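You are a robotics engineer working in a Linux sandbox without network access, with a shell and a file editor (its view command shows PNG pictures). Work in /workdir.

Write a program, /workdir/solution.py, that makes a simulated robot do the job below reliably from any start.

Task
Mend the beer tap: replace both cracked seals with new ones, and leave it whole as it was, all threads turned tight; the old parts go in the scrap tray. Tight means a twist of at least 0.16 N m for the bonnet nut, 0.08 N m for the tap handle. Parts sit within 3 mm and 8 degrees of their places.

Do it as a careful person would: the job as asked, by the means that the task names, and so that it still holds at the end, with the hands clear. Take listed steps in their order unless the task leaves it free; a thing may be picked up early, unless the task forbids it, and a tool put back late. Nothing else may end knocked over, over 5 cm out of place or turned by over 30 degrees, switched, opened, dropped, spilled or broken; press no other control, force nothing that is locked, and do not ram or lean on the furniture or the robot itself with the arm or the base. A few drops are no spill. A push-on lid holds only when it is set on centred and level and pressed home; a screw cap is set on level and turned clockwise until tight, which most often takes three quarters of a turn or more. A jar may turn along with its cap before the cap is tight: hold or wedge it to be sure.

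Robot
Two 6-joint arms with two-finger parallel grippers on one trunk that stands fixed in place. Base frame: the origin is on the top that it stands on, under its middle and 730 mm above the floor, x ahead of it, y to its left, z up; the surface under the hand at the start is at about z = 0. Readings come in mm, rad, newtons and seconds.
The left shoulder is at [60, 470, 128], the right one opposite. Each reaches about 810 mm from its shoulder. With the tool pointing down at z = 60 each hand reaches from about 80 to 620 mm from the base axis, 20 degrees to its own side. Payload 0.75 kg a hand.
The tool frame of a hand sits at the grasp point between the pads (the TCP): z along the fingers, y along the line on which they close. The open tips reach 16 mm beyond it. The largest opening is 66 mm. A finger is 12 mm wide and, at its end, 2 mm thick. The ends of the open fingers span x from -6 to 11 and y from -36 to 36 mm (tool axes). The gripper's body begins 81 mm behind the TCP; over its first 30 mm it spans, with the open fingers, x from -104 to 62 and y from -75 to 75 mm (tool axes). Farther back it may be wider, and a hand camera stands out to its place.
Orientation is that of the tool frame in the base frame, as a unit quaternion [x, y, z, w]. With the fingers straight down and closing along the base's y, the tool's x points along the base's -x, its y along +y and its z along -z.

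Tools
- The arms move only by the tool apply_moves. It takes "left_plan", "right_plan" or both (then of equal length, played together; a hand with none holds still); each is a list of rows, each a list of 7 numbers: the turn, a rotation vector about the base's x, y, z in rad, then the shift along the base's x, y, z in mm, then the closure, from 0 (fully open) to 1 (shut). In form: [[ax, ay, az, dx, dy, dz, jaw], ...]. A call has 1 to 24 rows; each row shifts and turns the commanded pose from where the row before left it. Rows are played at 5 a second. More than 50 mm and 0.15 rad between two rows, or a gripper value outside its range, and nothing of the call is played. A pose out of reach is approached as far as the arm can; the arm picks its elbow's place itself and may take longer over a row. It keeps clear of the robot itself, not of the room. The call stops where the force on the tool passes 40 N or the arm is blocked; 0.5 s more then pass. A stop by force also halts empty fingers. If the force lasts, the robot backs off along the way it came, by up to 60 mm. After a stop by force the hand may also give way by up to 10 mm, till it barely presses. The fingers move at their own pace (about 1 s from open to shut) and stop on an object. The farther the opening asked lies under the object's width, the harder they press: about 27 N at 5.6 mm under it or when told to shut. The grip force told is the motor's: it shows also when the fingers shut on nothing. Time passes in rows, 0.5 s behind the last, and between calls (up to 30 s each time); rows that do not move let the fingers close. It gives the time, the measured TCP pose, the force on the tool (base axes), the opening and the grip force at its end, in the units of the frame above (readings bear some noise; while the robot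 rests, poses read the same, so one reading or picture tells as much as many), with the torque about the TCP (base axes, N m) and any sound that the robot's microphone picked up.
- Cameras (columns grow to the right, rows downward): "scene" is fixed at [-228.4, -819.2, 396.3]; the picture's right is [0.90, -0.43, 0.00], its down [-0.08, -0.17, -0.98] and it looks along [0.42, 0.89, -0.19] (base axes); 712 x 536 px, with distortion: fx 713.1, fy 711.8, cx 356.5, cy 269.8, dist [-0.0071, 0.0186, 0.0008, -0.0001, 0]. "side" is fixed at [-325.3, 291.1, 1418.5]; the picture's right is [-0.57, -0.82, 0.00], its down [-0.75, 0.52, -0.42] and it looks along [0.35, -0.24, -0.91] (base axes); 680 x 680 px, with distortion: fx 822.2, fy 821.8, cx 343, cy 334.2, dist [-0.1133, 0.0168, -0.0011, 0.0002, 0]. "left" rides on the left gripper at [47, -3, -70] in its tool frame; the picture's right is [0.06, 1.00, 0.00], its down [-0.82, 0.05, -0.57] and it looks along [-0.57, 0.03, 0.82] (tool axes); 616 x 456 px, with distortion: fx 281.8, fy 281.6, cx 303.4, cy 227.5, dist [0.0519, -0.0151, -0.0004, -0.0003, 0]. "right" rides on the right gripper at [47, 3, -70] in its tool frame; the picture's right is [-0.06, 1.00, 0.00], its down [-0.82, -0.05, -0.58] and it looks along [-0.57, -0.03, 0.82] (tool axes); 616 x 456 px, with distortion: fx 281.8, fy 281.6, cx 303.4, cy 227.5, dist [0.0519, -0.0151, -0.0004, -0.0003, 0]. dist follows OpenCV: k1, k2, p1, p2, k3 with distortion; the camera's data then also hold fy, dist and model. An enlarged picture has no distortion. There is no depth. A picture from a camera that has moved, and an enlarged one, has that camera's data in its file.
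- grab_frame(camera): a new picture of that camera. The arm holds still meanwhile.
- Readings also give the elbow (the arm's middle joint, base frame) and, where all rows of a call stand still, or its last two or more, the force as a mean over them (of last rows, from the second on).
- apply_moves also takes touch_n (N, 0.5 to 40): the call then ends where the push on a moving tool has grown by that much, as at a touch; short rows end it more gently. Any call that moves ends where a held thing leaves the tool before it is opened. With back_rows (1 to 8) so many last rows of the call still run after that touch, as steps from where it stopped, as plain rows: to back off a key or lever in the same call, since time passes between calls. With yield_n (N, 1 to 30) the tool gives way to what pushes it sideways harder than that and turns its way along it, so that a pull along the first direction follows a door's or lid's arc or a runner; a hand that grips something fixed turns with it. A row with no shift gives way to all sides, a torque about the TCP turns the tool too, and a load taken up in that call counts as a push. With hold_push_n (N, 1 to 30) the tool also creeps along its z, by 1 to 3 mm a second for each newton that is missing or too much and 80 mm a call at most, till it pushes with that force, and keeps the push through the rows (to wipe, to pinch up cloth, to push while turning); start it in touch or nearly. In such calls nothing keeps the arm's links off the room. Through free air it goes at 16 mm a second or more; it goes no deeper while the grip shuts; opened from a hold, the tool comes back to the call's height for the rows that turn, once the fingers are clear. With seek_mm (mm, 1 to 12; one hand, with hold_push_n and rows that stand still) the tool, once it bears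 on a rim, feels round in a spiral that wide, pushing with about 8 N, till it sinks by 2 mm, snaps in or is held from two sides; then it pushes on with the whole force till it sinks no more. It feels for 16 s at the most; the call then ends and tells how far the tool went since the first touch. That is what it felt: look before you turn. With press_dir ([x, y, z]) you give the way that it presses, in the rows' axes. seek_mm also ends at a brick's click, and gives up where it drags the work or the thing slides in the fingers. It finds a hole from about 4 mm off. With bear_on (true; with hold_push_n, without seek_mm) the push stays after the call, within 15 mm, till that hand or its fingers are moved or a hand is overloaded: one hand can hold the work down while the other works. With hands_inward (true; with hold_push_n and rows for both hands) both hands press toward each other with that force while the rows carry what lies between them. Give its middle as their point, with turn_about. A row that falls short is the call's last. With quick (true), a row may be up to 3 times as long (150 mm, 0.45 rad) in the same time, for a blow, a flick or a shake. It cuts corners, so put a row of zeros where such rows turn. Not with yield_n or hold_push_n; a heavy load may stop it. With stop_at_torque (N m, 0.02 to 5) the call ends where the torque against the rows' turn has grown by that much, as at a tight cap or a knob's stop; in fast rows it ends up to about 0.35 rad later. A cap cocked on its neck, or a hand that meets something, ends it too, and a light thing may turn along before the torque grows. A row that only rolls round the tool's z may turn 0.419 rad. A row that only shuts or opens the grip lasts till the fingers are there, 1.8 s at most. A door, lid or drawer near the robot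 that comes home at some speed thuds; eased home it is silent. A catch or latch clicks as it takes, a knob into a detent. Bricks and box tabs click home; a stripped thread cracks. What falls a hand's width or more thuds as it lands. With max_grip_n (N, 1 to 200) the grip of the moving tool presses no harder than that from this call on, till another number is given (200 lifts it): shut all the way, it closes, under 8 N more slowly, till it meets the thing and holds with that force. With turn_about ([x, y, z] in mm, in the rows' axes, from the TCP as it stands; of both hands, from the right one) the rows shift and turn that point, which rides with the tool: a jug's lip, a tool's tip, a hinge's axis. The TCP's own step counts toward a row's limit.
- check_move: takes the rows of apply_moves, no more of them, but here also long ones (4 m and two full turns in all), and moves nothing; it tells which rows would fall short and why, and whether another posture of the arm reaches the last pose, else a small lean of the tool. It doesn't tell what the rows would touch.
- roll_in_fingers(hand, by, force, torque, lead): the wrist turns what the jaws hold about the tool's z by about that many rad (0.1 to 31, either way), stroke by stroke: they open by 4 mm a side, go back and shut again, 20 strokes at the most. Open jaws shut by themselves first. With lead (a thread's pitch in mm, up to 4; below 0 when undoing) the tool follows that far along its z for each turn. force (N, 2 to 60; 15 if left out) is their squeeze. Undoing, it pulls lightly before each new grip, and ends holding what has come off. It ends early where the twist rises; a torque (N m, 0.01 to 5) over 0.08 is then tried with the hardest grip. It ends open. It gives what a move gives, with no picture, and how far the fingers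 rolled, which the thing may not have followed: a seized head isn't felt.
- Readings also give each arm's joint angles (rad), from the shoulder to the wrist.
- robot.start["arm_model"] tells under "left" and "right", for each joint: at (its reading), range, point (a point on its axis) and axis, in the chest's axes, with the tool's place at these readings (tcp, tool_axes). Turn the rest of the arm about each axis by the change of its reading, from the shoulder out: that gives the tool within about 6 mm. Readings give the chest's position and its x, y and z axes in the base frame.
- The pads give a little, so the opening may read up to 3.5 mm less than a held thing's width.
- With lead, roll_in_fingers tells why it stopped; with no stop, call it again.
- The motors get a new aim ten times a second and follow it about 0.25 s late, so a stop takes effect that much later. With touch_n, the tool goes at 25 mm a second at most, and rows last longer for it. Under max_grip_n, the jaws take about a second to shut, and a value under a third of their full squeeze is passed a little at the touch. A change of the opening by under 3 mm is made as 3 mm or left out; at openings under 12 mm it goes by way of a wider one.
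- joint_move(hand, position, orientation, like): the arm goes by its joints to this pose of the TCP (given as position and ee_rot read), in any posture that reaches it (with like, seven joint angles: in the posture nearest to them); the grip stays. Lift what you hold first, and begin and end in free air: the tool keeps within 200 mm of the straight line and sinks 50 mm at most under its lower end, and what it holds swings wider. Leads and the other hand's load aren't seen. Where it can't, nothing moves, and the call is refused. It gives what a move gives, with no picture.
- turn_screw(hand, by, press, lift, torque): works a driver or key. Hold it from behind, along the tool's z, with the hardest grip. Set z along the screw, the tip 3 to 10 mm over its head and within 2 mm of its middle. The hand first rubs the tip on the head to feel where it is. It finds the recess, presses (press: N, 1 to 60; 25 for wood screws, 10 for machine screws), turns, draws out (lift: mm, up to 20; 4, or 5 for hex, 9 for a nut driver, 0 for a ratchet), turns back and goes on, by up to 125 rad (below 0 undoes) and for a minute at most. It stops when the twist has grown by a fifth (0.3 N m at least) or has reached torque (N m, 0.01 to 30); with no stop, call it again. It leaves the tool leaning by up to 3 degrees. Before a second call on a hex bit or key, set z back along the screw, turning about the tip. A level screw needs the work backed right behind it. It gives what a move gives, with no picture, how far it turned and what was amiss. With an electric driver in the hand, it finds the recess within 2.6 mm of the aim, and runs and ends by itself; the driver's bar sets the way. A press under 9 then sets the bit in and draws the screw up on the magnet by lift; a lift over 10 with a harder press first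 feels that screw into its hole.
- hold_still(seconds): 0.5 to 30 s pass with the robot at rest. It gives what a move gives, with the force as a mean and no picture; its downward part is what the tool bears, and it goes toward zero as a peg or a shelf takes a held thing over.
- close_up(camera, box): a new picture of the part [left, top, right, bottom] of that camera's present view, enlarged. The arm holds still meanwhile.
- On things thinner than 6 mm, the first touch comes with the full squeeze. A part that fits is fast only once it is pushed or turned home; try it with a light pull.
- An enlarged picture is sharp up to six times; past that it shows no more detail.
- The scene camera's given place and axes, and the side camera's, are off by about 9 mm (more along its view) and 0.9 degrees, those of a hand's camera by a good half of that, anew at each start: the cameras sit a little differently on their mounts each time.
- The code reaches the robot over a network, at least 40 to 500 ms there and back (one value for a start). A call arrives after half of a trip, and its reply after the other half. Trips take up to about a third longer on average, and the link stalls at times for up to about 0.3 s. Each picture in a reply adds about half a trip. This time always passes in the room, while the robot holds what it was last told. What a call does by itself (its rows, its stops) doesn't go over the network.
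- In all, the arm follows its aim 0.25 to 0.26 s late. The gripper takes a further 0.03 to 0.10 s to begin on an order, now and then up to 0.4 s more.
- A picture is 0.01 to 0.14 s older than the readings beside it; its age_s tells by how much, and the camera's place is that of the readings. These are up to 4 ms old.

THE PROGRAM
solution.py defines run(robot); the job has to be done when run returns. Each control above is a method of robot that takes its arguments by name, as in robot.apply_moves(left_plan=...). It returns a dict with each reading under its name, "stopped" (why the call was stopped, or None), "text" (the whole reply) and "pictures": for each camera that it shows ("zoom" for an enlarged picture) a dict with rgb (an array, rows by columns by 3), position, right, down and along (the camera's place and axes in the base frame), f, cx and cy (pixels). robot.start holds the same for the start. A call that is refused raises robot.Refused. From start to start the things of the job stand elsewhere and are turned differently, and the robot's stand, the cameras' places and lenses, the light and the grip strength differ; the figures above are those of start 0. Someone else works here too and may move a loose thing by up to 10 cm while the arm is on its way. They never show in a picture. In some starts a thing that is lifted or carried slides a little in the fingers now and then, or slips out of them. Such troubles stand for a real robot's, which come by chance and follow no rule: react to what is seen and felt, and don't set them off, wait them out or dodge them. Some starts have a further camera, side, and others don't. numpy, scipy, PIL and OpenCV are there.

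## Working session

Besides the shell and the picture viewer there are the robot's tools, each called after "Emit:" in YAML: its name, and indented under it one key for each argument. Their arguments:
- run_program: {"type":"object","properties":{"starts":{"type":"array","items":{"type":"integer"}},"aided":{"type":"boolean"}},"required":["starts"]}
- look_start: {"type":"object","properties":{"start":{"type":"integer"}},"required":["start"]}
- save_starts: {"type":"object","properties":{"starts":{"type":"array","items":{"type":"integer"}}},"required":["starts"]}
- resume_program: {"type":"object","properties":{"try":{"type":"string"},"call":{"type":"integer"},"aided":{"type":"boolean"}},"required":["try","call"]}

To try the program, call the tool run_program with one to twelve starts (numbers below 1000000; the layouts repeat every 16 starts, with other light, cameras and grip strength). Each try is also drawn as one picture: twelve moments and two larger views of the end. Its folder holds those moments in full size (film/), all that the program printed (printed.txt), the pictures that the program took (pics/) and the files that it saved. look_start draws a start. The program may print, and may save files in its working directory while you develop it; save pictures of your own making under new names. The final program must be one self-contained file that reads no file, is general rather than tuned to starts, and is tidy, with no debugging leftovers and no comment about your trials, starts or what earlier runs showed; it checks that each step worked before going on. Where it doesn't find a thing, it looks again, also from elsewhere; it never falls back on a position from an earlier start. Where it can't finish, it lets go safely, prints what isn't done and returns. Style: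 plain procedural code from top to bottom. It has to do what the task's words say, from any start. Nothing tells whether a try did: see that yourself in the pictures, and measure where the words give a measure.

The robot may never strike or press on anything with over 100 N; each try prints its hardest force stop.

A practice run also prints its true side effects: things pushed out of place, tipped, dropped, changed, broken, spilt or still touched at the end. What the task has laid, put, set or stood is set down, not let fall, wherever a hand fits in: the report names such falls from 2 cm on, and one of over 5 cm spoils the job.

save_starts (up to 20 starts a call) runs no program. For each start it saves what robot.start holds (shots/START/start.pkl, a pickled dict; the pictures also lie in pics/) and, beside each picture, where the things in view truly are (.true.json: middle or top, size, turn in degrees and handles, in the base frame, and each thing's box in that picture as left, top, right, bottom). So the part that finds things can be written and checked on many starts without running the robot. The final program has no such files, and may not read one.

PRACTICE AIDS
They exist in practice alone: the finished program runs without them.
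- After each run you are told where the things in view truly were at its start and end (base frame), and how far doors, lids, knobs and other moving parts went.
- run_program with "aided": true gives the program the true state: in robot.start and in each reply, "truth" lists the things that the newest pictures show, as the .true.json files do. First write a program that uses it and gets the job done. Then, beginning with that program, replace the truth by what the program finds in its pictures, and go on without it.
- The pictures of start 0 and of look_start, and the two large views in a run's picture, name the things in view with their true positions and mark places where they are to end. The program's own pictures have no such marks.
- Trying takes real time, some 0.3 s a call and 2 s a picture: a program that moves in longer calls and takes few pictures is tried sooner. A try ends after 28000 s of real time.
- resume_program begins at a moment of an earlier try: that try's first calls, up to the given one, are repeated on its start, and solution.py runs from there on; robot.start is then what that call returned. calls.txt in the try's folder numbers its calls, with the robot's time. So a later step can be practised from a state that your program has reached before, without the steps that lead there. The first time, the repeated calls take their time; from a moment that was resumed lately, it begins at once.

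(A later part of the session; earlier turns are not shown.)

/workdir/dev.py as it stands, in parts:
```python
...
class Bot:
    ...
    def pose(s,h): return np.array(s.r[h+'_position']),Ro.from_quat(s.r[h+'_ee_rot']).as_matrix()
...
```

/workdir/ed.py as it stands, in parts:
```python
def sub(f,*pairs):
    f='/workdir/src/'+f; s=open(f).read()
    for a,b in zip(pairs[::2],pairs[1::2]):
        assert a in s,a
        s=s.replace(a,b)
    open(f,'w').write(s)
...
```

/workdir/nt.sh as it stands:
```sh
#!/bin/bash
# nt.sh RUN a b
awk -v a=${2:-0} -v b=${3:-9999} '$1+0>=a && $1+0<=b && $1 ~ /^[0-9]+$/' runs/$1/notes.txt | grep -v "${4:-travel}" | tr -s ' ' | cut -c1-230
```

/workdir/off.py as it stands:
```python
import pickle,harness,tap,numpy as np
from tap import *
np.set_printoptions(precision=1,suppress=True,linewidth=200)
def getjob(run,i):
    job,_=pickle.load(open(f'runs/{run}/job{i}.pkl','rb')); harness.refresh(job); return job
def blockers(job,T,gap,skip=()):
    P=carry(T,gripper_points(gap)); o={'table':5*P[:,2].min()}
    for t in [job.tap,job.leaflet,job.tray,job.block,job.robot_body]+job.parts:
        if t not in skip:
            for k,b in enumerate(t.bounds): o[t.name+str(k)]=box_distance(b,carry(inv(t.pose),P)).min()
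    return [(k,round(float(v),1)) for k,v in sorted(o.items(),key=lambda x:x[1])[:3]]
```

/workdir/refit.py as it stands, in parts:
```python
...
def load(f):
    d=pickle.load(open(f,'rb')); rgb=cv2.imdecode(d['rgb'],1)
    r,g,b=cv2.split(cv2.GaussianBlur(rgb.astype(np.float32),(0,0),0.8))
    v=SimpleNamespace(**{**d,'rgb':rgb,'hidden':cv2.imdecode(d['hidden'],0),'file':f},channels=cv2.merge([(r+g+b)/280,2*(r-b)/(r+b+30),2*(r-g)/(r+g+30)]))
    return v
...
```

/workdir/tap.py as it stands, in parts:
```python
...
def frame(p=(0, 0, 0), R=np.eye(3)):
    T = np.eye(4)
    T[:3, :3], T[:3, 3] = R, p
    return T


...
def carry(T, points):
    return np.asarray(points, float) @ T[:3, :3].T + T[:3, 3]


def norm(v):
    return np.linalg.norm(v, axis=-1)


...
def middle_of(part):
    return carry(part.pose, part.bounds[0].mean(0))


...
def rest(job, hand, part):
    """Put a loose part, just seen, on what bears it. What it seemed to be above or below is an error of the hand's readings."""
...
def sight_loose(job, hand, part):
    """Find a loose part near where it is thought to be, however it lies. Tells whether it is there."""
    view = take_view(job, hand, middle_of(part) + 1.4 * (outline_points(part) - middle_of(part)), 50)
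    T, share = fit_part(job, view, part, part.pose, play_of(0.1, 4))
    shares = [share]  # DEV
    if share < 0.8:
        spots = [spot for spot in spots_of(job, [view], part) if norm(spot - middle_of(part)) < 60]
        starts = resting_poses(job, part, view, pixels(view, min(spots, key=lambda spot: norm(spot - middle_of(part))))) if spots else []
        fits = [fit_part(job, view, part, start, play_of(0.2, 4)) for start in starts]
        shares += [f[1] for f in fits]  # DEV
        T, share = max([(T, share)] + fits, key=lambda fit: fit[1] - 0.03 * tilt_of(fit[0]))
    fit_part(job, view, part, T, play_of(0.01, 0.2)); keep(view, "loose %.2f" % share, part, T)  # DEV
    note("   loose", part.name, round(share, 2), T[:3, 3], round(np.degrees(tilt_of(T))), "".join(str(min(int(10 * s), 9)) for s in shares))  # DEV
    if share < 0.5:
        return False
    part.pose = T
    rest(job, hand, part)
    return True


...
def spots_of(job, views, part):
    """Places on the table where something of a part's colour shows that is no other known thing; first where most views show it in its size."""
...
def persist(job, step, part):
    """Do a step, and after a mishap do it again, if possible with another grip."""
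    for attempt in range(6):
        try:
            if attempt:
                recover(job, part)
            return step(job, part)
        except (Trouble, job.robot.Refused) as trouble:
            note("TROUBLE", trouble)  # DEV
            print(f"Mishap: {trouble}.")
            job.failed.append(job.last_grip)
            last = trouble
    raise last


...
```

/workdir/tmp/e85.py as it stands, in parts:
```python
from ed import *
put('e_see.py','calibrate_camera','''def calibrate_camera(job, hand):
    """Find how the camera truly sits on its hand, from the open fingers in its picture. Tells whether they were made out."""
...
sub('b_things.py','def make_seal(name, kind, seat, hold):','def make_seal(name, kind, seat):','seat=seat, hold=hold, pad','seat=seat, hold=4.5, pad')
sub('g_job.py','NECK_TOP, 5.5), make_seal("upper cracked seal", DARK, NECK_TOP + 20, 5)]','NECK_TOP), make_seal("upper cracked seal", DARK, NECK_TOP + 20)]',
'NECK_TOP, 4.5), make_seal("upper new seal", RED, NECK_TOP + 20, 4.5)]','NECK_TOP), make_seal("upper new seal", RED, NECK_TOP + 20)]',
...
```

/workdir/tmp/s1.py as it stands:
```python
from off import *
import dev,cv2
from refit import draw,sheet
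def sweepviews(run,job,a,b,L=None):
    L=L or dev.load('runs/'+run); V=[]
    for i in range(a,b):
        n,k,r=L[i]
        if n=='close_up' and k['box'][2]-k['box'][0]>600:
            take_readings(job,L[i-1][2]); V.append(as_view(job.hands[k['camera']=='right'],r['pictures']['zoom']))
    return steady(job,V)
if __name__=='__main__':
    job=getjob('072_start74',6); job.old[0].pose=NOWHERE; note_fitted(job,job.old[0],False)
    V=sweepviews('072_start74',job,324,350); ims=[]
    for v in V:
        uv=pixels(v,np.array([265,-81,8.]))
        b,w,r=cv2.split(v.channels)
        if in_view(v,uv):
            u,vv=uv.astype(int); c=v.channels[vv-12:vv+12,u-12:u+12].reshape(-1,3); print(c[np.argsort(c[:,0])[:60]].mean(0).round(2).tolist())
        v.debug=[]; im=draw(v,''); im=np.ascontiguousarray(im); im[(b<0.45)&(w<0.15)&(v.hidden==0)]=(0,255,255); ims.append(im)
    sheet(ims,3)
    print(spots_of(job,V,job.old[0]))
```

```bash
cd /workdir && ls runs | tail -40 | tr '\n' ' '; du -sh runs; df -h . | tail -1; cat dev.py; cat py; ls runs/072_start74; ./nt.sh 072_start74 0 45 | head -60
```

```text
066_start24 066_start25 066_start26 066_start27 067_start19 067_start34 067_start35 067_start38 067_start40 067_start42 067_start43 067_start45 068_start19 068_start36 068_start37 068_start41 068_start49 068_start51 068_start58 068_start59 069_start36 070_start49 071_start60 071_start61 071_start62 071_start63 071_start64 071_start65 071_start67 071_start74 072_start60 072_start61 072_start62 072_start63 072_start64 072_start65 072_start67 072_start74 073_start36 074_start49 11G	runs
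/dev/vda        252G   14G   68G  17% /
"""Development helpers (not part of the final program)."""
import numpy as np, pickle, time
from scipy.spatial.transform import Rotation as Ro
np.set_printoptions(precision=2,suppress=True,linewidth=160)
def rot(v): return Ro.from_rotvec(v).as_matrix()
def vec(R): return Ro.from_matrix(R).as_rotvec()
def down(yaw): return rot([0,0,yaw])@np.diag([-1.,1,-1])
class Rec:
    """wraps robot, logs all calls into log.pkl"""
    def __init__(s,robot):
        s.robot=robot; s.start=robot.start; s.Refused=robot.Refused; s.log=[('start',{},robot.start)]
    def __getattr__(s,name):
        f=getattr(s.robot,name)
        def g(**k):
            r=f(**k); s.log.append((name,k,r)); return r
        return g
    def save(s):
        import cv2
        out=[]
        for n,k,r in s.log:
            r=dict(r); r['pictures']={c:{**p,'rgb':cv2.imencode('.png',p['rgb'])[1]} for c,p in r.get('pictures',{}).items()}
            out.append((n,k,r))
        pickle.dump(out,open('log.pkl','wb'))
def load(d):
    import cv2
    L=pickle.load(open(d+'/log.pkl','rb'))
    for n,k,r in L:
        for c,p in r.get('pictures',{}).items(): p['rgb']=cv2.imdecode(p['rgb'],1)
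    return L
class Bot:
    def __init__(s,robot):
        s.robot=robot; s.r=robot.start; s.jaw={'left':0.,'right':0.}; s.v=True
    def pose(s,h): return np.array(s.r[h+'_position']),Ro.from_quat(s.r[h+'_ee_rot']).as_matrix()
    def show(s,h,tag=''):
        r=s.r
        if s.v: print(tag,r['t'],r[h+'_position'],np.degrees(vec(s.pose(h)[1]@down(0).T)),'F',r[h+'_wrist_force'],r[h+'_moment'],'gap',r[h+'_finger_gap'],r[h+'_finger_force'],r['stopped'],r.get('sound',''))
    def rows(s,h,rows,**k):
        s.r=s.robot.apply_moves(**{h+'_plan':[[float(x) for x in q] for q in rows]},**k); return s.r
    def step(s,h,dp,w=(0,0,0),jaw=None,speed=35,rest=0,**k):
        if jaw is not None: s.jaw[h]=jaw
        n=max(1,int(np.ceil(max(np.linalg.norm(dp)/speed,np.linalg.norm(w)/0.14))))
        rows=[[*(np.array(w)/n),*(np.array(dp)/n),s.jaw[h]]]*n+[[0]*6+[s.jaw[h]]]*rest
        for i in range(0,len(rows),24):
            r=s.rows(h,rows[i:i+24],**k)
            if r['stopped']: break
        s.show(h,'step'); return r
    def go(s,h,p,R,jaw=None,**k):
        q,Q=s.pose(h); return s.step(h,np.array(p)-q,vec(R@Q.T),jaw,**k)
    def zoom(s,cam,box): return s.robot.close_up(camera=cam,box=[int(round(b)) for b in box])['pictures']['zoom']
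    def grab(s,cam): return s.robot.grab_frame(camera=cam)['pictures'][cam]
def proj(c,p):
    d=np.array(p,float)-c['position']; z=d@c['along']
    return np.stack([c['cx']+c['f']*(d@c['right'])/z, c['cy']+c['f']*(d@c['down'])/z],-1)
def truth(robot,names=('tap handle','tap lever','bonnet nut','cracked seal')):
    for n,k,r in robot.log[::-1]:
        if 'truth' in r:
            print('   ',[(t['name'],t['centre'],t['yaw'],t['tilt']) for t in r['truth'] if any(x in t['name'] for x in names) and 'centre' in t]); return
def txt(r): print('   TXT',[l for l in r['text'].split('\n') if not l.startswith(('t:','left_','chest','right_','right joints','left joints'))])
# ---- kinematics (j: waist, shoulder, elbow, roll, pitch, roll) all with right-arm sign convention
L1=np.hypot(300,60); A1=np.arctan2(60,300); L2=300.; L3=199.7
def ik(h,p,R):
    w=np.array(p)-L3*R[:,2]-[60,470 if h=='left' else -470,128]
    q1=np.arctan2(w[1],w[0]); r=np.hypot(w[0],w[1]); d=np.hypot(r,w[2])
    e=np.arccos(np.clip((d*d-L1*L1-L2*L2)/(2*L1*L2),-1,1))
    q2=np.arctan2(r,w[2])-np.arctan2(L2*np.sin(e),L1+L2*np.cos(e))
    F=rot([0,0,q1])@rot([0,q2+e,0]); M=F.T@R
    q5=np.arccos(M[2,2]); q4=np.arctan2(M[1,2],M[0,2]); q6=np.arctan2(M[2,1],-M[2,0])
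    return np.array([q1,q2,e,q4,q5,q6])
def fk(h,q):
    F=rot([0,0,q[0]])@rot([0,q[1],0]); G=F@rot([0,q[2],0]); R=G@rot([0,0,q[3]])@rot([0,q[4],0])@rot([0,0,q[5]])
    return np.array([60,470 if h=='left' else -470,128])+L1*F[:,2]+L2*G[:,2]+L3*R[:,2],R
class Bot2(Bot):
    """tracks the commanded pose"""
    def __init__(s,robot,cmd=None):
        super().__init__(robot); s.cmd={h:s.pose(h) for h in ('left','right')}
        if cmd: s.cmd.update(cmd)
    def rows(s,h,rows,**k):
        for i in range(0,len(rows),24):
            r=super().rows(h,rows[i:i+24],**k); p,R=s.cmd[h]
            for q in rows[i:i+24]: p=p+q[3:6]; R=rot(q[:3])@R
            s.cmd[h]=s.pose(h) if r['stopped'] else (p,R)
            if r['stopped']: break
        return r
    def to(s,h,p,R,jaw=None,**k):
        q,Q=s.cmd[h]; return s.step(h,np.array(p)-q,vec(R@Q.T),jaw,**k)
    def roll(s,h,a,jaw,dz=0):
        ax=-s.cmd[h][1][:,2]; n=int(np.ceil(abs(a)/0.4))
        return [[*(ax*a/n),0,0,dz/n,jaw]]*n
    def dump(s): pickle.dump((s.cmd,s.jaw),open('cmd.pkl','wb'))
    def restore(s,d): s.cmd,s.jaw=pickle.load(open(f'/workdir/runs/{d}/cmd.pkl','rb'))
def stay(jaw,n=1): return [[0]*6+[jaw]]*n
def cmd_at(B,d,prev,ncalls):
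    """commanded pose after the first ncalls of run d (resumed from run prev)"""
    B.restore(prev)
    for n,k,r in load('/workdir/runs/'+d)[1:1+ncalls]:
        if n!='apply_moves': continue
        for h in ('left','right'):
            if h+'_plan' in k:
                p,R=B.cmd[h]
                for q in k[h+'_plan']: p=p+q[3:6]; R=rot(q[:3])@R; B.jaw[h]=q[6]
                B.cmd[h]=(np.array(r[h+'_position']),Ro.from_quat(r[h+'_ee_rot']).as_matrix()) if r['stopped'] else (p,R)
#!/bin/bash
PYTHONPATH=/workdir:$PYTHONPATH exec python "$@"
calls.txt
film
film.png
fit_0031_0.jpg
fit_0031_1.jpg
fit_0031_2.jpg
fit_0031_3.jpg
fit_0031_4.jpg
fit_0031_5.jpg
fit_0031_6.jpg
fit_0031_7.jpg
fit_0031_8.jpg
fit_0031_9.jpg
fit_0036_10.jpg
fit_0038_11.jpg
fit_0042_12.jpg
fit_0046_13.jpg
fit_0048_14.jpg
fit_0054_15.jpg
fit_0056_16.jpg
fit_0100_17.jpg
fit_0105_18.jpg
fit_0114_19.jpg
fit_0118_20.jpg
fit_0120_21.jpg
fit_0125_22.jpg
fit_0127_23.jpg
fit_0182_24.jpg
fit_0186_25.jpg
fit_0193_26.jpg
fit_0197_27.jpg
fit_0201_28.jpg
fit_0201_29.jpg
fit_0203_30.jpg
fit_0209_31.jpg
fit_0211_32.jpg
fit_0223_33.jpg
fit_0228_34.jpg
fit_0236_35.jpg
fit_0241_36.jpg
fit_0243_37.jpg
fit_0248_38.jpg
fit_0250_39.jpg
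fit_0256_40.jpg
fit_0260_41.jpg
fit_0264_42.jpg
fit_0266_43.jpg
fit_0271_44.jpg
fit_0273_45.jpg
fit_0307_46.jpg
fit_0312_47.jpg
fit_0314_48.jpg
fit_0323_49.jpg
fit_0349_50.jpg
fit_0349_51.jpg
fit_0349_52.jpg
fit_0349_53.jpg
fit_0349_54.jpg
fit_0349_55.jpg
fit_0349_56.jpg
fit_0349_57.jpg
fit_0349_58.jpg
fit_0349_59.jpg
fit_0349_60.jpg
fit_0353_61.jpg
fit_0357_62.jpg
fit_0361_63.jpg
fit_0365_64.jpg
fit_0367_65.jpg
fit_0393_66.jpg
fit_0393_67.jpg
fit_0393_68.jpg
fit_0393_69.jpg
fit_0393_70.jpg
fit_0393_71.jpg
fit_0393_72.jpg
fit_0393_73.jpg
fit_0393_74.jpg
fit_0397_75.jpg
fit_0401_76.jpg
fit_0405_77.jpg
fit_0405_78.jpg
fit_0407_79.jpg
fit_0411_80.jpg
fit_0413_81.jpg
fit_0439_82.jpg
fit_0439_83.jpg
fit_0439_84.jpg
fit_0439_85.jpg
fit_0439_86.jpg
fit_0439_87.jpg
fit_0439_88.jpg
fit_0439_89.jpg
fit_0439_90.jpg
fit_0439_91.jpg
fit_0439_92.jpg
fit_0439_93.jpg
fit_0439_94.jpg
fit_0439_95.jpg
fit_0443_96.jpg
fit_0447_97.jpg
fit_0452_98.jpg
fit_0457_100.jpg
fit_0457_99.jpg
fit_0459_101.jpg
fit_0487_102.jpg
fit_0487_103.jpg
fit_0487_104.jpg
fit_0487_105.jpg
fit_0487_106.jpg
fit_0487_107.jpg
fit_0487_108.jpg
fit_0487_109.jpg
fit_0487_110.jpg
fit_0487_111.jpg
fit_0487_112.jpg
fit_0487_113.jpg
fit_0491_114.jpg
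fit_0495_115.jpg
fit_0499_116.jpg
fit_0499_117.jpg
fit_0501_118.jpg
fit_0505_119.jpg
fit_0507_120.jpg
fit_0533_121.jpg
fit_0533_122.jpg
fit_0533_123.jpg
fit_0533_124.jpg
fit_0533_125.jpg
fit_0533_126.jpg
fit_0533_127.jpg
fit_0533_128.jpg
fit_0533_129.jpg
fit_0537_130.jpg
fit_0541_131.jpg
fit_0543_132.jpg
fit_0547_133.jpg
fit_0551_134.jpg
fit_0553_135.jpg
fit_0579_136.jpg
fit_0579_137.jpg
fit_0579_138.jpg
fit_0579_139.jpg
fit_0579_140.jpg
fit_0579_141.jpg
fit_0579_142.jpg
fit_0579_143.jpg
fit_0579_144.jpg
fit_0579_145.jpg
fit_0579_146.jpg
fit_0579_147.jpg
fit_0579_148.jpg
fit_0579_149.jpg
fit_0583_150.jpg
fit_0588_151.jpg
fit_0592_152.jpg
fit_0621_153.jpg
fit_0621_154.jpg
fit_0621_155.jpg
fit_0621_156.jpg
fit_0621_157.jpg
fit_0621_158.jpg
fit_0621_159.jpg
fit_0621_160.jpg
fit_0621_161.jpg
fit_0621_162.jpg
fit_0621_163.jpg
fit_0625_164.jpg
fit_0629_165.jpg
fit_0633_166.jpg
fit_0637_167.jpg
fit_0639_168.jpg
fit_0665_169.jpg
fit_0665_170.jpg
fit_0665_171.jpg
fit_0665_172.jpg
fit_0665_173.jpg
fit_0665_174.jpg
fit_0665_175.jpg
fit_0665_176.jpg
fit_0665_177.jpg
fit_0669_178.jpg
fit_0673_179.jpg
fit_0673_180.jpg
fit_0675_181.jpg
fit_0679_182.jpg
fit_0681_183.jpg
fit_0685_184.jpg
fit_0687_185.jpg
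fit_0713_186.jpg
fit_0713_187.jpg
fit_0713_188.jpg
fit_0713_189.jpg
fit_0713_190.jpg
fit_0713_191.jpg
fit_0713_192.jpg
fit_0713_193.jpg
fit_0713_194.jpg
fit_0713_195.jpg
fit_0713_196.jpg
fit_0713_197.jpg
fit_0713_198.jpg
fit_0713_199.jpg
fit_0717_200.jpg
fit_0722_201.jpg
fit_0726_202.jpg
fit_0755_203.jpg
fit_0755_204.jpg
fit_0755_205.jpg
fit_0755_206.jpg
fit_0755_207.jpg
fit_0755_208.jpg
fit_0755_209.jpg
fit_0755_210.jpg
fit_0755_211.jpg
fit_0755_212.jpg
fit_0755_213.jpg
fit_0759_214.jpg
fit_0763_215.jpg
fit_0767_216.jpg
fit_0771_217.jpg
fit_0773_218.jpg
fit_0799_219.jpg
fit_0799_220.jpg
fit_0799_221.jpg
fit_0799_222.jpg
fit_0799_223.jpg
fit_0799_224.jpg
fit_0799_225.jpg
fit_0799_226.jpg
fit_0799_227.jpg
fit_0803_228.jpg
fit_0807_229.jpg
fit_0809_230.jpg
fit_0813_231.jpg
fit_0817_232.jpg
fit_0843_233.jpg
fit_0843_234.jpg
fit_0843_235.jpg
fit_0843_236.jpg
fit_0843_237.jpg
fit_0843_238.jpg
fit_0843_239.jpg
fit_0843_240.jpg
fit_0843_241.jpg
fit_0843_242.jpg
fit_0843_243.jpg
fit_0843_244.jpg
fit_0843_245.jpg
fit_0843_246.jpg
fit_0847_247.jpg
fit_0851_248.jpg
fit_0851_249.jpg
fit_0853_250.jpg
fit_0858_251.jpg
fit_0887_252.jpg
fit_0887_253.jpg
fit_0887_254.jpg
fit_0887_255.jpg
fit_0887_256.jpg
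fit_0887_257.jpg
fit_0887_258.jpg
fit_0887_259.jpg
fit_0887_260.jpg
fit_0887_261.jpg
fit_0887_262.jpg
fit_0887_263.jpg
fit_0891_264.jpg
fit_0895_265.jpg
fit_0899_266.jpg
fit_0899_267.jpg
fit_0901_268.jpg
fit_0905_269.jpg
fit_0931_270.jpg
fit_0931_271.jpg
fit_0931_272.jpg
fit_0931_273.jpg
fit_0931_274.jpg
fit_0931_275.jpg
fit_0931_276.jpg
fit_0931_277.jpg
fit_0931_278.jpg
fit_0935_279.jpg
fit_0939_280.jpg
fit_0943_281.jpg
fit_0947_282.jpg
fit_0947_283.jpg
fit_0949_284.jpg
fit_0975_285.jpg
fit_0975_286.jpg
fit_0975_287.jpg
fit_0975_288.jpg
fit_0975_289.jpg
fit_0975_290.jpg
fit_0975_291.jpg
fit_0975_292.jpg
fit_0975_293.jpg
fit_0975_294.jpg
fit_0975_295.jpg
fit_0975_296.jpg
fit_0975_297.jpg
fit_0975_298.jpg
fit_0979_299.jpg
fit_0983_300.jpg
fit_0987_301.jpg
fit_0987_302.jpg
fit_0989_303.jpg
job1.pkl
job2.pkl
job3.pkl
job4.pkl
job5.pkl
job6.pkl
log.pkl
notes.txt
pics
printed.txt
solution.py
view_0031_0.pkl
view_0031_1.pkl
view_0031_2.pkl
view_0031_3.pkl
view_0031_4.pkl
view_0031_5.pkl
view_0031_6.pkl
view_0031_7.pkl
view_0031_8.pkl
view_0031_9.pkl
view_0036_10.pkl
view_0038_11.pkl
view_0042_12.pkl
view_0046_13.pkl
view_0048_14.pkl
view_0054_15.pkl
view_0056_16.pkl
view_0100_17.pkl
view_0105_18.pkl
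view_0114_19.pkl
view_0118_20.pkl
view_0120_21.pkl
view_0125_22.pkl
view_0127_23.pkl
view_0182_24.pkl
view_0186_25.pkl
view_0193_26.pkl
view_0197_27.pkl
view_0201_28.pkl
view_0201_29.pkl
view_0203_30.pkl
view_0209_31.pkl
view_0211_32.pkl
view_0223_33.pkl
view_0228_34.pkl
view_0236_35.pkl
view_0241_36.pkl
view_0243_37.pkl
view_0248_38.pkl
view_0250_39.pkl
view_0256_40.pkl
view_0260_41.pkl
view_0264_42.pkl
view_0266_43.pkl
view_0271_44.pkl
view_0273_45.pkl
view_0307_46.pkl
view_0312_47.pkl
view_0314_48.pkl
view_0323_49.pkl
view_0349_50.pkl
view_0349_51.pkl
view_0349_52.pkl
view_0349_53.pkl
view_0349_54.pkl
view_0349_55.pkl
view_0349_56.pkl
view_0349_57.pkl
view_0349_58.pkl
view_0349_59.pkl
view_0349_60.pkl
view_0353_61.pkl
view_0357_62.pkl
view_0361_63.pkl
view_0365_64.pkl
view_0367_65.pkl
view_0393_66.pkl
view_0393_67.pkl
view_0393_68.pkl
view_0393_69.pkl
view_0393_70.pkl
view_0393_71.pkl
view_0393_72.pkl
view_0393_73.pkl
view_0393_74.pkl
view_0397_75.pkl
view_0401_76.pkl
view_0405_77.pkl
view_0405_78.pkl
view_0407_79.pkl
view_0411_80.pkl
view_0413_81.pkl
view_0439_82.pkl
view_0439_83.pkl
view_0439_84.pkl
view_0439_85.pkl
view_0439_86.pkl
view_0439_87.pkl
view_0439_88.pkl
view_0439_89.pkl
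view_0439_90.pkl
view_0439_91.pkl
view_0439_92.pkl
view_0439_93.pkl
view_0439_94.pkl
view_0439_95.pkl
view_0443_96.pkl
view_0447_97.pkl
view_0452_98.pkl
view_0457_100.pkl
view_0457_99.pkl
view_0459_101.pkl
view_0487_102.pkl
view_0487_103.pkl
view_0487_104.pkl
view_0487_105.pkl
view_0487_106.pkl
view_0487_107.pkl
view_0487_108.pkl
view_0487_109.pkl
view_0487_110.pkl
view_0487_111.pkl
view_0487_112.pkl
view_0487_113.pkl
view_0491_114.pkl
view_0495_115.pkl
view_0499_116.pkl
view_0499_117.pkl
view_0501_118.pkl
view_0505_119.pkl
view_0507_120.pkl
view_0533_121.pkl
view_0533_122.pkl
view_0533_123.pkl
view_0533_124.pkl
view_0533_125.pkl
view_0533_126.pkl
view_0533_127.pkl
view_0533_128.pkl
view_0533_129.pkl
view_0537_130.pkl
view_0541_131.pkl
view_0543_132.pkl
view_0547_133.pkl
view_0551_134.pkl
view_0553_135.pkl
view_0579_136.pkl
view_0579_137.pkl
view_0579_138.pkl
view_0579_139.pkl
view_0579_140.pkl
view_0579_141.pkl
view_0579_142.pkl
view_0579_143.pkl
view_0579_144.pkl
view_0579_145.pkl
view_0579_146.pkl
view_0579_147.pkl
view_0579_148.pkl
view_0579_149.pkl
view_0583_150.pkl
view_0588_151.pkl
view_0592_152.pkl
view_0621_153.pkl
view_0621_154.pkl
view_0621_155.pkl
view_0621_156.pkl
view_0621_157.pkl
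view_0621_158.pkl
view_0621_159.pkl
view_0621_160.pkl
view_0621_161.pkl
view_0621_162.pkl
view_0621_163.pkl
view_0625_164.pkl
view_0629_165.pkl
view_0633_166.pkl
view_0637_167.pkl
view_0639_168.pkl
view_0665_169.pkl
view_0665_170.pkl
view_0665_171.pkl
view_0665_172.pkl
view_0665_173.pkl
view_0665_174.pkl
view_0665_175.pkl
view_0665_176.pkl
view_0665_177.pkl
view_0669_178.pkl
view_0673_179.pkl
view_0673_180.pkl
view_0675_181.pkl
view_0679_182.pkl
view_0681_183.pkl
view_0685_184.pkl
view_0687_185.pkl
view_0713_186.pkl
view_0713_187.pkl
view_0713_188.pkl
view_0713_189.pkl
view_0713_190.pkl
view_0713_191.pkl
view_0713_192.pkl
view_0713_193.pkl
view_0713_194.pkl
view_0713_195.pkl
view_0713_196.pkl
view_0713_197.pkl
view_0713_198.pkl
view_0713_199.pkl
view_0717_200.pkl
view_0722_201.pkl
view_0726_202.pkl
view_0755_203.pkl
view_0755_204.pkl
view_0755_205.pkl
view_0755_206.pkl
view_0755_207.pkl
view_0755_208.pkl
view_0755_209.pkl
view_0755_210.pkl
view_0755_211.pkl
view_0755_212.pkl
view_0755_213.pkl
view_0759_214.pkl
view_0763_215.pkl
view_0767_216.pkl
view_0771_217.pkl
view_0773_218.pkl
view_0799_219.pkl
view_0799_220.pkl
view_0799_221.pkl
view_0799_222.pkl
view_0799_223.pkl
view_0799_224.pkl
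view_0799_225.pkl
view_0799_226.pkl
view_0799_227.pkl
view_0803_228.pkl
view_0807_229.pkl
view_0809_230.pkl
view_0813_231.pkl
view_0817_232.pkl
view_0843_233.pkl
view_0843_234.pkl
view_0843_235.pkl
view_0843_236.pkl
view_0843_237.pkl
view_0843_238.pkl
view_0843_239.pkl
view_0843_240.pkl
view_0843_241.pkl
view_0843_242.pkl
view_0843_243.pkl
view_0843_244.pkl
view_0843_245.pkl
view_0843_246.pkl
view_0847_247.pkl
view_0851_248.pkl
view_0851_249.pkl
view_0853_250.pkl
view_0858_251.pkl
view_0887_252.pkl
view_0887_253.pkl
view_0887_254.pkl
view_0887_255.pkl
view_0887_256.pkl
view_0887_257.pkl
view_0887_258.pkl
view_0887_259.pkl
view_0887_260.pkl
view_0887_261.pkl
view_0887_262.pkl
view_0887_263.pkl
view_0891_264.pkl
view_0895_265.pkl
view_0899_266.pkl
view_0899_267.pkl
view_0901_268.pkl
view_0905_269.pkl
view_0931_270.pkl
view_0931_271.pkl
view_0931_272.pkl
view_0931_273.pkl
view_0931_274.pkl
view_0931_275.pkl
view_0931_276.pkl
view_0931_277.pkl
view_0931_278.pkl
view_0935_279.pkl
view_0939_280.pkl
view_0943_281.pkl
view_0947_282.pkl
view_0947_283.pkl
view_0949_284.pkl
view_0975_285.pkl
view_0975_286.pkl
view_0975_287.pkl
view_0975_288.pkl
view_0975_289.pkl
view_0975_290.pkl
view_0975_291.pkl
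view_0975_292.pkl
view_0975_293.pkl
view_0975_294.pkl
view_0975_295.pkl
view_0975_296.pkl
view_0975_297.pkl
view_0975_298.pkl
view_0979_299.pkl
view_0983_300.pkl
view_0987_301.pkl
view_0987_302.pkl
view_0989_303.pkl
2 == 0 find the tap and the new seals
5 camera 1.00 [0.9 1.0 1.6]
20 camera 0.98 [4.3 -1.7 1.1]
31 tap left 0.92 474 [-0.0 -0.3 -0.0] [-0.0 0.0 0.1]
31 tap left 0.91 248 [1.5 -0.6 -2.5] [-0.1 -0.2 -0.0]
31 tap left 0.95 437 [-2.4 0.4 0.4] [-0.1 -0.6 0.1]
31 tap left 0.91 424 [-0.4 0.8 -0.9] [-0.0 -0.2 -0.1]
31 tap right 0.89 50 [-1.1 -3.4 -2.1] [-2.2 1.2 -0.6]
31 tap right 0.39 81 [2.0 5.7 3.8] [3.3 -1.4 2.1]
31 tap right 0.91 31 [-1.0 -1.9 -1.4] [-1.2 0.9 -0.3]
31 tap right 0.91 31 [-0.8 -1.9 -1.4] [-1.2 1.0 -0.2]
31 tap right 0.94 236 [-0.8 -0.5 -0.4] [-0.4 0.2 0.1]
31 tap right 0.95 504 [0.7 0.3 0.4] [0.5 -0.2 -0.1]
31 spot [152.7 60.1 8.0]
36 tap left 0.72 76 [1.6 -1.2 -0.2] [-0.3 0.3 0.4]
38 loose lower new seal 0.85 [148.3 50.4 -3.0] 3 8
38 spot [354.7 111.7 8.0]
42 loose upper new seal 0.96 [354.4 109.7 7.8] 36 43399943322222006000047000
42 SURVEY [276.5 51.1 0.0] 0.48 [array([148., 50.]), array([354., 110.])]
42 TRUTH [(w seal,354,111,11,109,36),( lever,275,50,109,-90,0),(w seal,145,49,5,-161,0),(et nut,275,50,103,-90,0),(handle,275,50,175,-90,0)]
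42 == 1 unscrew the tap handle
42 TAKE left tap handle
43 grip 2.52 [0.0 -0.0 0.0 0.5]
```

```bash
cd /workdir && cat > tmp/s3.py <<'EOF'
from s1 import *
import glob,os,sys,pickle
runs=[d.split('/')[1] for d in sorted(glob.glob('runs/0[67]*/job1.pkl')) if d.split('/')[1][:3] in('064','065','066','067','068','072')]
runs=runs[int(sys.argv[1])::2]
for run in runs:
    job=getjob(run,1)
    if not os.path.exists('runs/'+run+'/log.pkl'): continue
    L=dev.load('runs/'+run)
    true=[s.pose[:2,3].copy() for s in job.new]
    idx=[i for i in range(3,45) if L[i][0]=='close_up' and L[i][1]['box'][2]-L[i][1]['box'][0]>600 and i<33]
    V=sweepviews(run,job,3,33,L)
    poses=[s.pose for s in job.new]
    for s in job.new: s.pose=NOWHERE
    S=spots_of(job,V,job.new[0])
    tag=lambda S:[('T' if min(norm(p[:2]-t) for t in true)<25 else str(p[:2].round().astype(int).tolist())) for p in S[:5]]
    out=[]
    for k in (0,1):
        job.new[0].pose=poses[k]; out.append(tag(spots_of(job,V,job.new[1])))
    print(run,len(V),tag(S),out,flush=True)
EOF
(PYTHONPATH=/workdir/tmp:$PYTHONPATH ./py tmp/s3.py 0 > tmp/o0.txt 2>&1 &) ; PYTHONPATH=/workdir/tmp:$PYTHONPATH ./py tmp/s3.py 1 > tmp/o1.txt 2>&1; sleep 15; cat tmp/o0.txt tmp/o1.txt | sort | tr -d "' " | cut -c1-200
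```

```text
065_start1210[T,T][[T],[T]]
065_start1410[T,T][[T],[T]]
065_start1510[T,T][[T],[T]]
065_start1910[T,T][[T],[T]]
065_start2310[T,T][[T],[T]]
065_start410[T,T][[T],[T]]
066_start1610[T,T,[51,-371],[94,-368]][[T,[51,-371],[94,-368]],[T,[51,-371],[94,-368]]]
066_start1710[T,T][[T],[T]]
066_start1910[T,T][[T],[T]]
066_start2110[T,T][[T],[T]]
066_start2410[T,T][[T],[T]]
066_start2510[T,T][[T],[T]]
066_start2610[T,T][[T],[T]]
066_start2710[T,T][[T],[T]]
067_start1910[T,T][[T],[T]]
067_start3410[T,T][[T],[T]]
067_start3510[T,T][[T],[T]]
067_start3810[[170,7],T][[[170,7]],[[170,7],T]]
067_start4010[T,T][[T],[T]]
067_start4210[T,T,[287,-92]][[T,[287,-92]],[T,[287,-92]]]
067_start4310[T,T][[T],[T]]
067_start4510[T,T][[T,[177,129]],[T]]
068_start1910[T,T][[T],[T]]
068_start3610[T,T][[T],[T]]
068_start3710[T,T][[T],[T]]
068_start4110[T,T][[T],[T]]
068_start4910[T,T][[T],[T]]
068_start5110[T,T,[147,-189]][[T,[147,-189]],[T,[78,43],[147,-189]]]
068_start5810[T,T,[157,73]][[T,[158,77]],[T,[157,73]]]
068_start5910[T,T][[T],[T]]
072_start6010[T,T][[T],[T]]
072_start6110[T,T][[T,[169,131]],[T,T]]
072_start6210[T,T][[T],[T]]
072_start6310[T,T][[T],[T]]
072_start6410[T,T,[46,-376]][[T,[46,-376]],[T,[46,-376]]]
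072_start6510[T,T][[T],[T]]
072_start6710[T,T][[T],[T,[79,44]]]
072_start7410[T,T][[T,T],[T]]
```

```bash
cd /workdir && cat > tmp/e86.py <<'EOF'
from ed import *
sub('e_see.py','''    if share < 0.5:
        return False
    part.pose = T
    rest(job, hand, part)''','''    taken = [norm(middle_of(other) - carry(T, part.bounds[0].mean(0))) < 8 for other in job.parts if other is not part and other.looks == part.looks]
    if share < 0.5 or any(taken):
        return False
    part.pose = T
    rest(job, hand, part)''')
sub('g_job.py','''    except (Trouble, job.robot.Refused) as trouble:
        print(f"Stopped:''','''    except Exception as trouble:
        print(f"Stopped:''')
EOF
./py tmp/e86.py && ./go.sh && python undef.py; cat tmp/s1.py >/dev/null; cat > tmp/s4.py <<'EOF'
from s1 import *
import tap
job=getjob('072_start74',1); L=dev.load('runs/072_start74')
class R:
    def hold_still(s,**k): return L[41][2]
    def close_up(s,**k): return L[42][2]
job.robot=R(); print(L[41][0],L[42][0],L[42][1])
h=job.hands[L[42][1]['camera']=='right']
print(sight_loose(job,h,job.new[1]),job.new[1].pose[:3,3])
job.new[0].pose=frame(job.new[1].pose[:3,3]+[20,0,0]); print(sight_loose(job,h,job.new[0]),job.new[0].pose[:3,3])
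EOF
PYTHONPATH=/workdir/tmp:$PYTHONPATH ./py tmp/s4.py; cat solution.py
```

```text
unused top set()
hold_still close_up {'camera': 'left', 'box': [163, 41, 441, 247]}
True [354.42 109.64   6.81]
False [374.42 109.64   6.81]
import sys; sys.path.insert(0,'/workdir')
import harness
def run(robot): harness.run(robot,0,99,)
```

Emit:
run_program:
  starts: [61,63,74,66,68,69,70,71,72,73]
  aided: true

```text
start 61: the program ran to its end; ended at 1115 s after 652 calls; force stops 0; side effects: none; picture: runs/075_start61/film.png
truly, at the start (base frame, mm): new seal middle [186.0, 164.0, 5.0], turned -20.0 degrees; tap lever middle [275.0, 50.0, 109.0], turned -90.0 degrees; new seal middle [345.0, 120.0, 9.0], turned -162.0 degrees; bonnet nut middle [275.0, 50.0, 103.0], turned -90.0 degrees; tap handle middle [275.0, 50.0, 175.0], turned -90.0 degrees; tap scrap top [302.0, -168.0, 4.0], turned -119.0 degrees; spares block middle [333.0, 279.0, 8.0], turned -77.0 degrees; leaflet middle [543.0, 39.0, 133.0], turned -80.0 degrees; narrow segment middle [313.0, -743.0, 13.0], turned -98.0 degrees; narrow segment middle [208.0, -747.0, 13.0], turned -79.0 degrees; scrap tray middle [302.0, -168.0, 13.0], turned -119.0 degrees
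truly, at the end (base frame, mm): new seal middle [275.0, 51.0, 93.0], turned -26.0 degrees; tap lever middle [275.0, 50.0, 109.0], turned -90.0 degrees; new seal middle [274.0, 50.0, 113.0], turned 117.0 degrees; bonnet nut middle [275.0, 50.0, 103.0], turned 112.0 degrees; tap handle middle [275.0, 50.0, 175.0], turned 82.0 degrees; cracked seal middle [286.0, -189.0, 9.0], turned 2.0 degrees; cracked seal middle [309.0, -148.0, 9.0], turned -37.0 degrees; tap scrap top [302.0, -168.0, 4.0], turned -119.0 degrees; spares block middle [333.0, 279.0, 8.0], turned -77.0 degrees; scrap tray middle [302.0, -168.0, 13.0], turned -119.0 degrees; narrow segment middle [208.0, -747.0, 13.0], turned -79.0 degrees; narrow segment middle [313.0, -743.0, 13.0], turned -98.0 degrees
done 652

start 63: the program ran to its end; ended at 1096 s after 653 calls; force stops 0; side effects: none; picture: runs/075_start63/film.png
truly, at the start (base frame, mm): new seal middle [218.0, 147.0, 5.0], turned 113.0 degrees; tap lever middle [175.0, 50.0, 109.0], turned -90.0 degrees; new seal middle [136.0, 98.0, 11.0], turned -112.0 degrees; bonnet nut middle [175.0, 50.0, 103.0], turned -90.0 degrees; tap handle middle [175.0, 50.0, 175.0], turned -90.0 degrees; tap scrap top [201.0, -168.0, 4.0], turned -80.0 degrees; leaflet middle [452.0, 132.0, 133.0], turned -82.0 degrees; spares block middle [247.0, 243.0, 8.0], turned -81.0 degrees; narrow segment middle [213.0, -743.0, 13.0], turned -98.0 degrees
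truly, at the end (base frame, mm): new seal middle [175.0, 51.0, 93.0], turned 113.0 degrees; tap lever middle [175.0, 50.0, 109.0], turned -92.0 degrees; new seal middle [175.0, 50.0, 113.0], turned -168.0 degrees; bonnet nut middle [175.0, 50.0, 103.0], turned 103.0 degrees; tap handle middle [175.0, 50.0, 175.0], turned 81.0 degrees; cracked seal middle [201.0, -187.0, 9.0], turned -138.0 degrees; cracked seal middle [188.0, -144.0, 9.0], turned -28.0 degrees; tap scrap top [200.0, -165.0, 4.0], turned -80.0 degrees; spares block middle [247.0, 243.0, 8.0], turned -81.0 degrees; scrap tray middle [200.0, -165.0, 13.0], turned -80.0 degrees; leaflet middle [452.0, 132.0, 133.0], turned -82.0 degrees; narrow segment middle [213.0, -743.0, 13.0], turned -98.0 degrees; narrow segment middle [108.0, -747.0, 13.0], turned -79.0 degrees
done 653

start 74: the program ran to its end; ended at 1156 s after 708 calls; force stops 0; side effects: none; picture: runs/075_start74/film.png
truly, at the start (base frame, mm): new seal middle [354.0, 111.0, 11.0], turned 109.0 degrees; tap lever middle [275.0, 50.0, 109.0], turned -90.0 degrees; new seal middle [145.0, 49.0, 5.0], turned -161.0 degrees; bonnet nut middle [275.0, 50.0, 103.0], turned -90.0 degrees; tap handle middle [275.0, 50.0, 175.0], turned -90.0 degrees; tap scrap top [275.0, -165.0, 4.0], turned -58.0 degrees; scrap tray middle [275.0, -165.0, 13.0], turned -58.0 degrees; spares block middle [238.0, 242.0, 8.0], turned -58.0 degrees; leaflet middle [542.0, 112.0, 133.0], turned -93.0 degrees
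truly, at the end (base frame, mm): new seal middle [275.0, 50.0, 113.0], turned 21.0 degrees; tap lever middle [274.0, 50.0, 109.0], turned -91.0 degrees; new seal middle [275.0, 50.0, 93.0], turned 112.0 degrees; bonnet nut middle [275.0, 50.0, 103.0], turned 110.0 degrees; tap handle middle [274.0, 50.0, 175.0], turned 68.0 degrees; cracked seal middle [295.0, -188.0, 9.0], turned -27.0 degrees; cracked seal middle [265.0, -140.0, 9.0], turned -1.0 degrees; tap scrap top [275.0, -165.0, 4.0], turned -58.0 degrees; spares block middle [238.0, 242.0, 8.0], turned -58.0 degrees; scrap tray middle [275.0, -165.0, 13.0], turned -58.0 degrees; leaflet middle [542.0, 112.0, 133.0], turned -93.0 degrees; narrow segment middle [208.0, -747.0, 13.0], turned -79.0 degrees; narrow segment middle [313.0, -743.0, 13.0], turned -98.0 degrees
done 708
442  upper new seal isn't in the fingers | 497  upper new seal isn't in the fingers

start 66: the program ran to its end; ended at 1115 s after 614 calls; force stops 0; side effects: none; picture: runs/075_start66/film.png
truly, at the start (base frame, mm): new seal middle [190.0, -140.0, 5.0], turned 76.0 degrees; tap lever middle [175.0, -50.0, 109.0], turned -90.0 degrees; new seal middle [192.0, 269.0, 5.0], turned -61.0 degrees; bonnet nut middle [175.0, -50.0, 103.0], turned -90.0 degrees; tap handle middle [175.0, -50.0, 175.0], turned -90.0 degrees; tap scrap top [149.0, -290.0, 4.0], turned -84.0 degrees; leaflet middle [439.0, -93.0, 133.0], turned -94.0 degrees; scrap tray middle [149.0, -290.0, 13.0], turned -84.0 degrees; spares block middle [193.0, 100.0, 8.0], turned -55.0 degrees
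truly, at the end (base frame, mm): new seal middle [174.0, -50.0, 93.0], turned 4.0 degrees; tap lever middle [175.0, -51.0, 109.0], turned -90.0 degrees; new seal middle [176.0, -51.0, 113.0], turned 27.0 degrees; bonnet nut middle [175.0, -50.0, 103.0], turned 108.0 degrees; tap handle middle [175.0, -51.0, 175.0], turned 77.0 degrees; cracked seal middle [156.0, -314.0, 9.0], turned -81.0 degrees; cracked seal middle [150.0, -266.0, 9.0], turned -84.0 degrees; tap scrap top [149.0, -290.0, 4.0], turned -84.0 degrees; scrap tray middle [149.0, -290.0, 13.0], turned -84.0 degrees; spares block middle [193.0, 100.0, 8.0], turned -55.0 degrees; leaflet middle [439.0, -93.0, 133.0], turned -94.0 degrees
done 614

start 68: the program ran to its end; ended at 1089 s after 661 calls; force stops 0; side effects: none; picture: runs/075_start68/film.png
truly, at the start (base frame, mm): new seal middle [279.0, 222.0, 5.0], turned -170.0 degrees; tap lever middle [175.0, -50.0, 109.0], turned -90.0 degrees; new seal middle [255.0, 141.0, 5.0], turned -133.0 degrees; bonnet nut middle [175.0, -50.0, 103.0], turned -90.0 degrees; tap handle middle [175.0, -50.0, 175.0], turned -90.0 degrees; tap scrap top [128.0, -266.0, 4.0], turned -89.0 degrees; leaflet middle [410.0, -105.0, 133.0], turned -88.0 degrees; spares block middle [174.0, 163.0, 8.0], turned -92.0 degrees; scrap tray middle [128.0, -266.0, 13.0], turned -89.0 degrees
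truly, at the end (base frame, mm): new seal middle [175.0, -50.0, 113.0], turned -76.0 degrees; tap lever middle [175.0, -50.0, 109.0], turned -90.0 degrees; new seal middle [175.0, -50.0, 93.0], turned -23.0 degrees; bonnet nut middle [175.0, -50.0, 103.0], turned 109.0 degrees; tap handle middle [175.0, -50.0, 175.0], turned 74.0 degrees; cracked seal middle [132.0, -291.0, 9.0], turned -98.0 degrees; cracked seal middle [130.0, -241.0, 9.0], turned -143.0 degrees; tap scrap top [128.0, -266.0, 4.0], turned -89.0 degrees; scrap tray middle [128.0, -266.0, 13.0], turned -89.0 degrees; spares block middle [174.0, 163.0, 8.0], turned -92.0 degrees; leaflet middle [410.0, -105.0, 133.0], turned -88.0 degrees
done 661

start 69: the program ran to its end; ended at 1129 s after 654 calls; force stops 0; side effects: none; picture: runs/075_start69/film.png
truly, at the start (base frame, mm): new seal middle [271.0, 112.0, 5.0], turned -19.0 degrees; tap lever middle [225.0, 0.0, 109.0], turned -90.0 degrees; new seal middle [298.0, 213.0, 5.0], turned 154.0 degrees; bonnet nut middle [225.0, 0.0, 103.0], turned -90.0 degrees; tap handle middle [225.0, 0.0, 175.0], turned -90.0 degrees; tap scrap top [134.0, -193.0, 4.0], turned -110.0 degrees; leaflet middle [479.0, 95.0, 133.0], turned -97.0 degrees; spares block middle [157.0, 235.0, 8.0], turned -96.0 degrees; scrap tray middle [134.0, -193.0, 13.0], turned -110.0 degrees
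truly, at the end (base frame, mm): new seal middle [225.0, -1.0, 93.0], turned 70.0 degrees; tap lever middle [225.0, -1.0, 109.0], turned -91.0 degrees; new seal middle [225.0, 0.0, 113.0], turned 153.0 degrees; bonnet nut middle [225.0, 0.0, 103.0], turned 97.0 degrees; tap handle middle [225.0, -1.0, 175.0], turned 67.0 degrees; cracked seal middle [128.0, -217.0, 9.0], turned -67.0 degrees; cracked seal middle [142.0, -175.0, 9.0], turned -46.0 degrees; tap scrap top [134.0, -193.0, 4.0], turned -110.0 degrees; spares block middle [157.0, 235.0, 8.0], turned -96.0 degrees; scrap tray middle [134.0, -193.0, 13.0], turned -110.0 degrees; leaflet middle [479.0, 95.0, 133.0], turned -97.0 degrees
done 654

start 70: the program ran to its end; ended at 1052 s after 648 calls; force stops 0; side effects: none; picture: runs/075_start70/film.png
truly, at the start (base frame, mm): new seal middle [304.0, 284.0, 5.0], turned -72.0 degrees; tap lever middle [275.0, -50.0, 109.0], turned -90.0 degrees; new seal middle [174.0, 6.0, 5.0], turned -10.0 degrees; bonnet nut middle [275.0, -50.0, 103.0], turned -90.0 degrees; tap handle middle [275.0, -50.0, 175.0], turned -90.0 degrees; tap scrap top [292.0, -284.0, 4.0], turned -63.0 degrees; spares block middle [190.0, 137.0, 8.0], turned -55.0 degrees; scrap tray middle [292.0, -284.0, 13.0], turned -63.0 degrees; leaflet middle [535.0, -80.0, 133.0], turned -76.0 degrees
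truly, at the end (base frame, mm): new seal middle [275.0, -51.0, 113.0], turned 24.0 degrees; tap lever middle [275.0, -51.0, 109.0], turned -91.0 degrees; new seal middle [275.0, -50.0, 93.0], turned 0.0 degrees; bonnet nut middle [275.0, -50.0, 103.0], turned 108.0 degrees; tap handle middle [275.0, -51.0, 175.0], turned 67.0 degrees; cracked seal middle [302.0, -302.0, 9.0], turned -126.0 degrees; cracked seal middle [276.0, -260.0, 9.0], turned -120.0 degrees; tap scrap top [292.0, -284.0, 4.0], turned -63.0 degrees; scrap tray middle [292.0, -284.0, 13.0], turned -63.0 degrees; spares block middle [190.0, 137.0, 8.0], turned -55.0 degrees; leaflet middle [535.0, -80.0, 133.0], turned -76.0 degrees
done 648

start 71: the program ran to its end; ended at 1062 s after 651 calls; force stops 0; side effects: none; picture: runs/075_start71/film.png
truly, at the start (base frame, mm): new seal middle [97.0, 110.0, 5.0], turned -1.0 degrees; tap lever middle [125.0, 0.0, 109.0], turned -90.0 degrees; new seal middle [259.0, 280.0, 5.0], turned -28.0 degrees; bonnet nut middle [125.0, 0.0, 103.0], turned -90.0 degrees; tap handle middle [125.0, 0.0, 175.0], turned -90.0 degrees; tap scrap top [151.0, -184.0, 4.0], turned -102.0 degrees; leaflet middle [358.0, -17.0, 133.0], turned -84.0 degrees; scrap tray middle [151.0, -184.0, 13.0], turned -102.0 degrees; spares block middle [99.0, 244.0, 8.0], turned -83.0 degrees
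truly, at the end (base frame, mm): new seal middle [125.0, -1.0, 93.0], turned 67.0 degrees; tap lever middle [125.0, -1.0, 109.0], turned -93.0 degrees; new seal middle [125.0, -1.0, 113.0], turned -36.0 degrees; bonnet nut middle [125.0, 0.0, 103.0], turned 110.0 degrees; tap handle middle [125.0, -1.0, 175.0], turned 66.0 degrees; cracked seal middle [144.0, -206.0, 9.0], turned -43.0 degrees; cracked seal middle [155.0, -159.0, 9.0], turned -95.0 degrees; tap scrap top [151.0, -184.0, 4.0], turned -102.0 degrees; spares block middle [99.0, 244.0, 8.0], turned -83.0 degrees; scrap tray middle [151.0, -184.0, 13.0], turned -102.0 degrees; leaflet middle [358.0, -17.0, 133.0], turned -84.0 degrees
done 651

start 72: the program ran to its end; ended at 1252 s after 834 calls; force stops 0; side effects: none; picture: runs/075_start72/film.png
truly, at the start (base frame, mm): new seal middle [192.0, 105.0, 5.0], turned 74.0 degrees; tap lever middle [125.0, 0.0, 109.0], turned -90.0 degrees; new seal middle [110.0, 286.0, 11.0], turned -175.0 degrees; bonnet nut middle [125.0, 0.0, 103.0], turned -90.0 degrees; tap handle middle [125.0, 0.0, 175.0], turned -90.0 degrees; tap scrap top [284.0, -213.0, 4.0], turned -95.0 degrees; leaflet middle [351.0, 96.0, 133.0], turned -97.0 degrees; scrap tray middle [284.0, -213.0, 13.0], turned -95.0 degrees; spares block middle [89.0, 218.0, 8.0], turned -84.0 degrees
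truly, at the end (base frame, mm): new seal middle [125.0, -1.0, 93.0], turned 65.0 degrees; tap lever middle [125.0, -1.0, 110.0], turned -89.0 degrees; new seal middle [125.0, -1.0, 113.0], turned -76.0 degrees; bonnet nut middle [125.0, 0.0, 103.0], turned 101.0 degrees; tap handle middle [125.0, -2.0, 175.0], turned 80.0 degrees; cracked seal middle [273.0, -242.0, 9.0], turned -89.0 degrees; cracked seal middle [283.0, -191.0, 9.0], turned -166.0 degrees; tap scrap top [284.0, -213.0, 4.0], turned -95.0 degrees; scrap tray middle [284.0, -213.0, 13.0], turned -95.0 degrees; spares block middle [88.0, 219.0, 8.0], turned -83.0 degrees; leaflet middle [351.0, 96.0, 133.0], turned -97.0 degrees
done 834
237  lever isn't where it was | 380  lower cracked seal isn't in the fingers

start 73: the program ran to its end; ended at 1487 s after 733 calls; force stops 0; side effects: none; picture: runs/075_start73/film.png
truly, at the start (base frame, mm): new seal middle [261.0, 200.0, 5.0], turned -57.0 degrees; tap lever middle [175.0, -50.0, 109.0], turned -90.0 degrees; new seal middle [258.0, -23.0, 13.0], turned 24.0 degrees; bonnet nut middle [175.0, -50.0, 103.0], turned -90.0 degrees; tap handle middle [175.0, -50.0, 175.0], turned -90.0 degrees; tap scrap top [217.0, -260.0, 4.0], turned -80.0 degrees; leaflet middle [426.0, -15.0, 133.0], turned -84.0 degrees; scrap tray middle [217.0, -260.0, 13.0], turned -80.0 degrees; spares block middle [120.0, 61.0, 8.0], turned -115.0 degrees
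truly, at the end (base frame, mm): new seal middle [176.0, -50.0, 113.0], turned 23.0 degrees; tap lever middle [176.0, -51.0, 109.0], turned -92.0 degrees; new seal middle [176.0, -51.0, 93.0], turned -160.0 degrees; bonnet nut middle [175.0, -50.0, 103.0], turned 100.0 degrees; tap handle middle [176.0, -52.0, 175.0], turned 75.0 degrees; cracked seal middle [225.0, -284.0, 9.0], turned -140.0 degrees; cracked seal middle [216.0, -236.0, 9.0], turned -121.0 degrees; tap scrap top [217.0, -259.0, 4.0], turned -80.0 degrees; scrap tray middle [217.0, -259.0, 13.0], turned -80.0 degrees; spares block middle [120.0, 61.0, 8.0], turned -115.0 degrees; leaflet middle [426.0, -15.0, 133.0], turned -84.0 degrees
done 733
```

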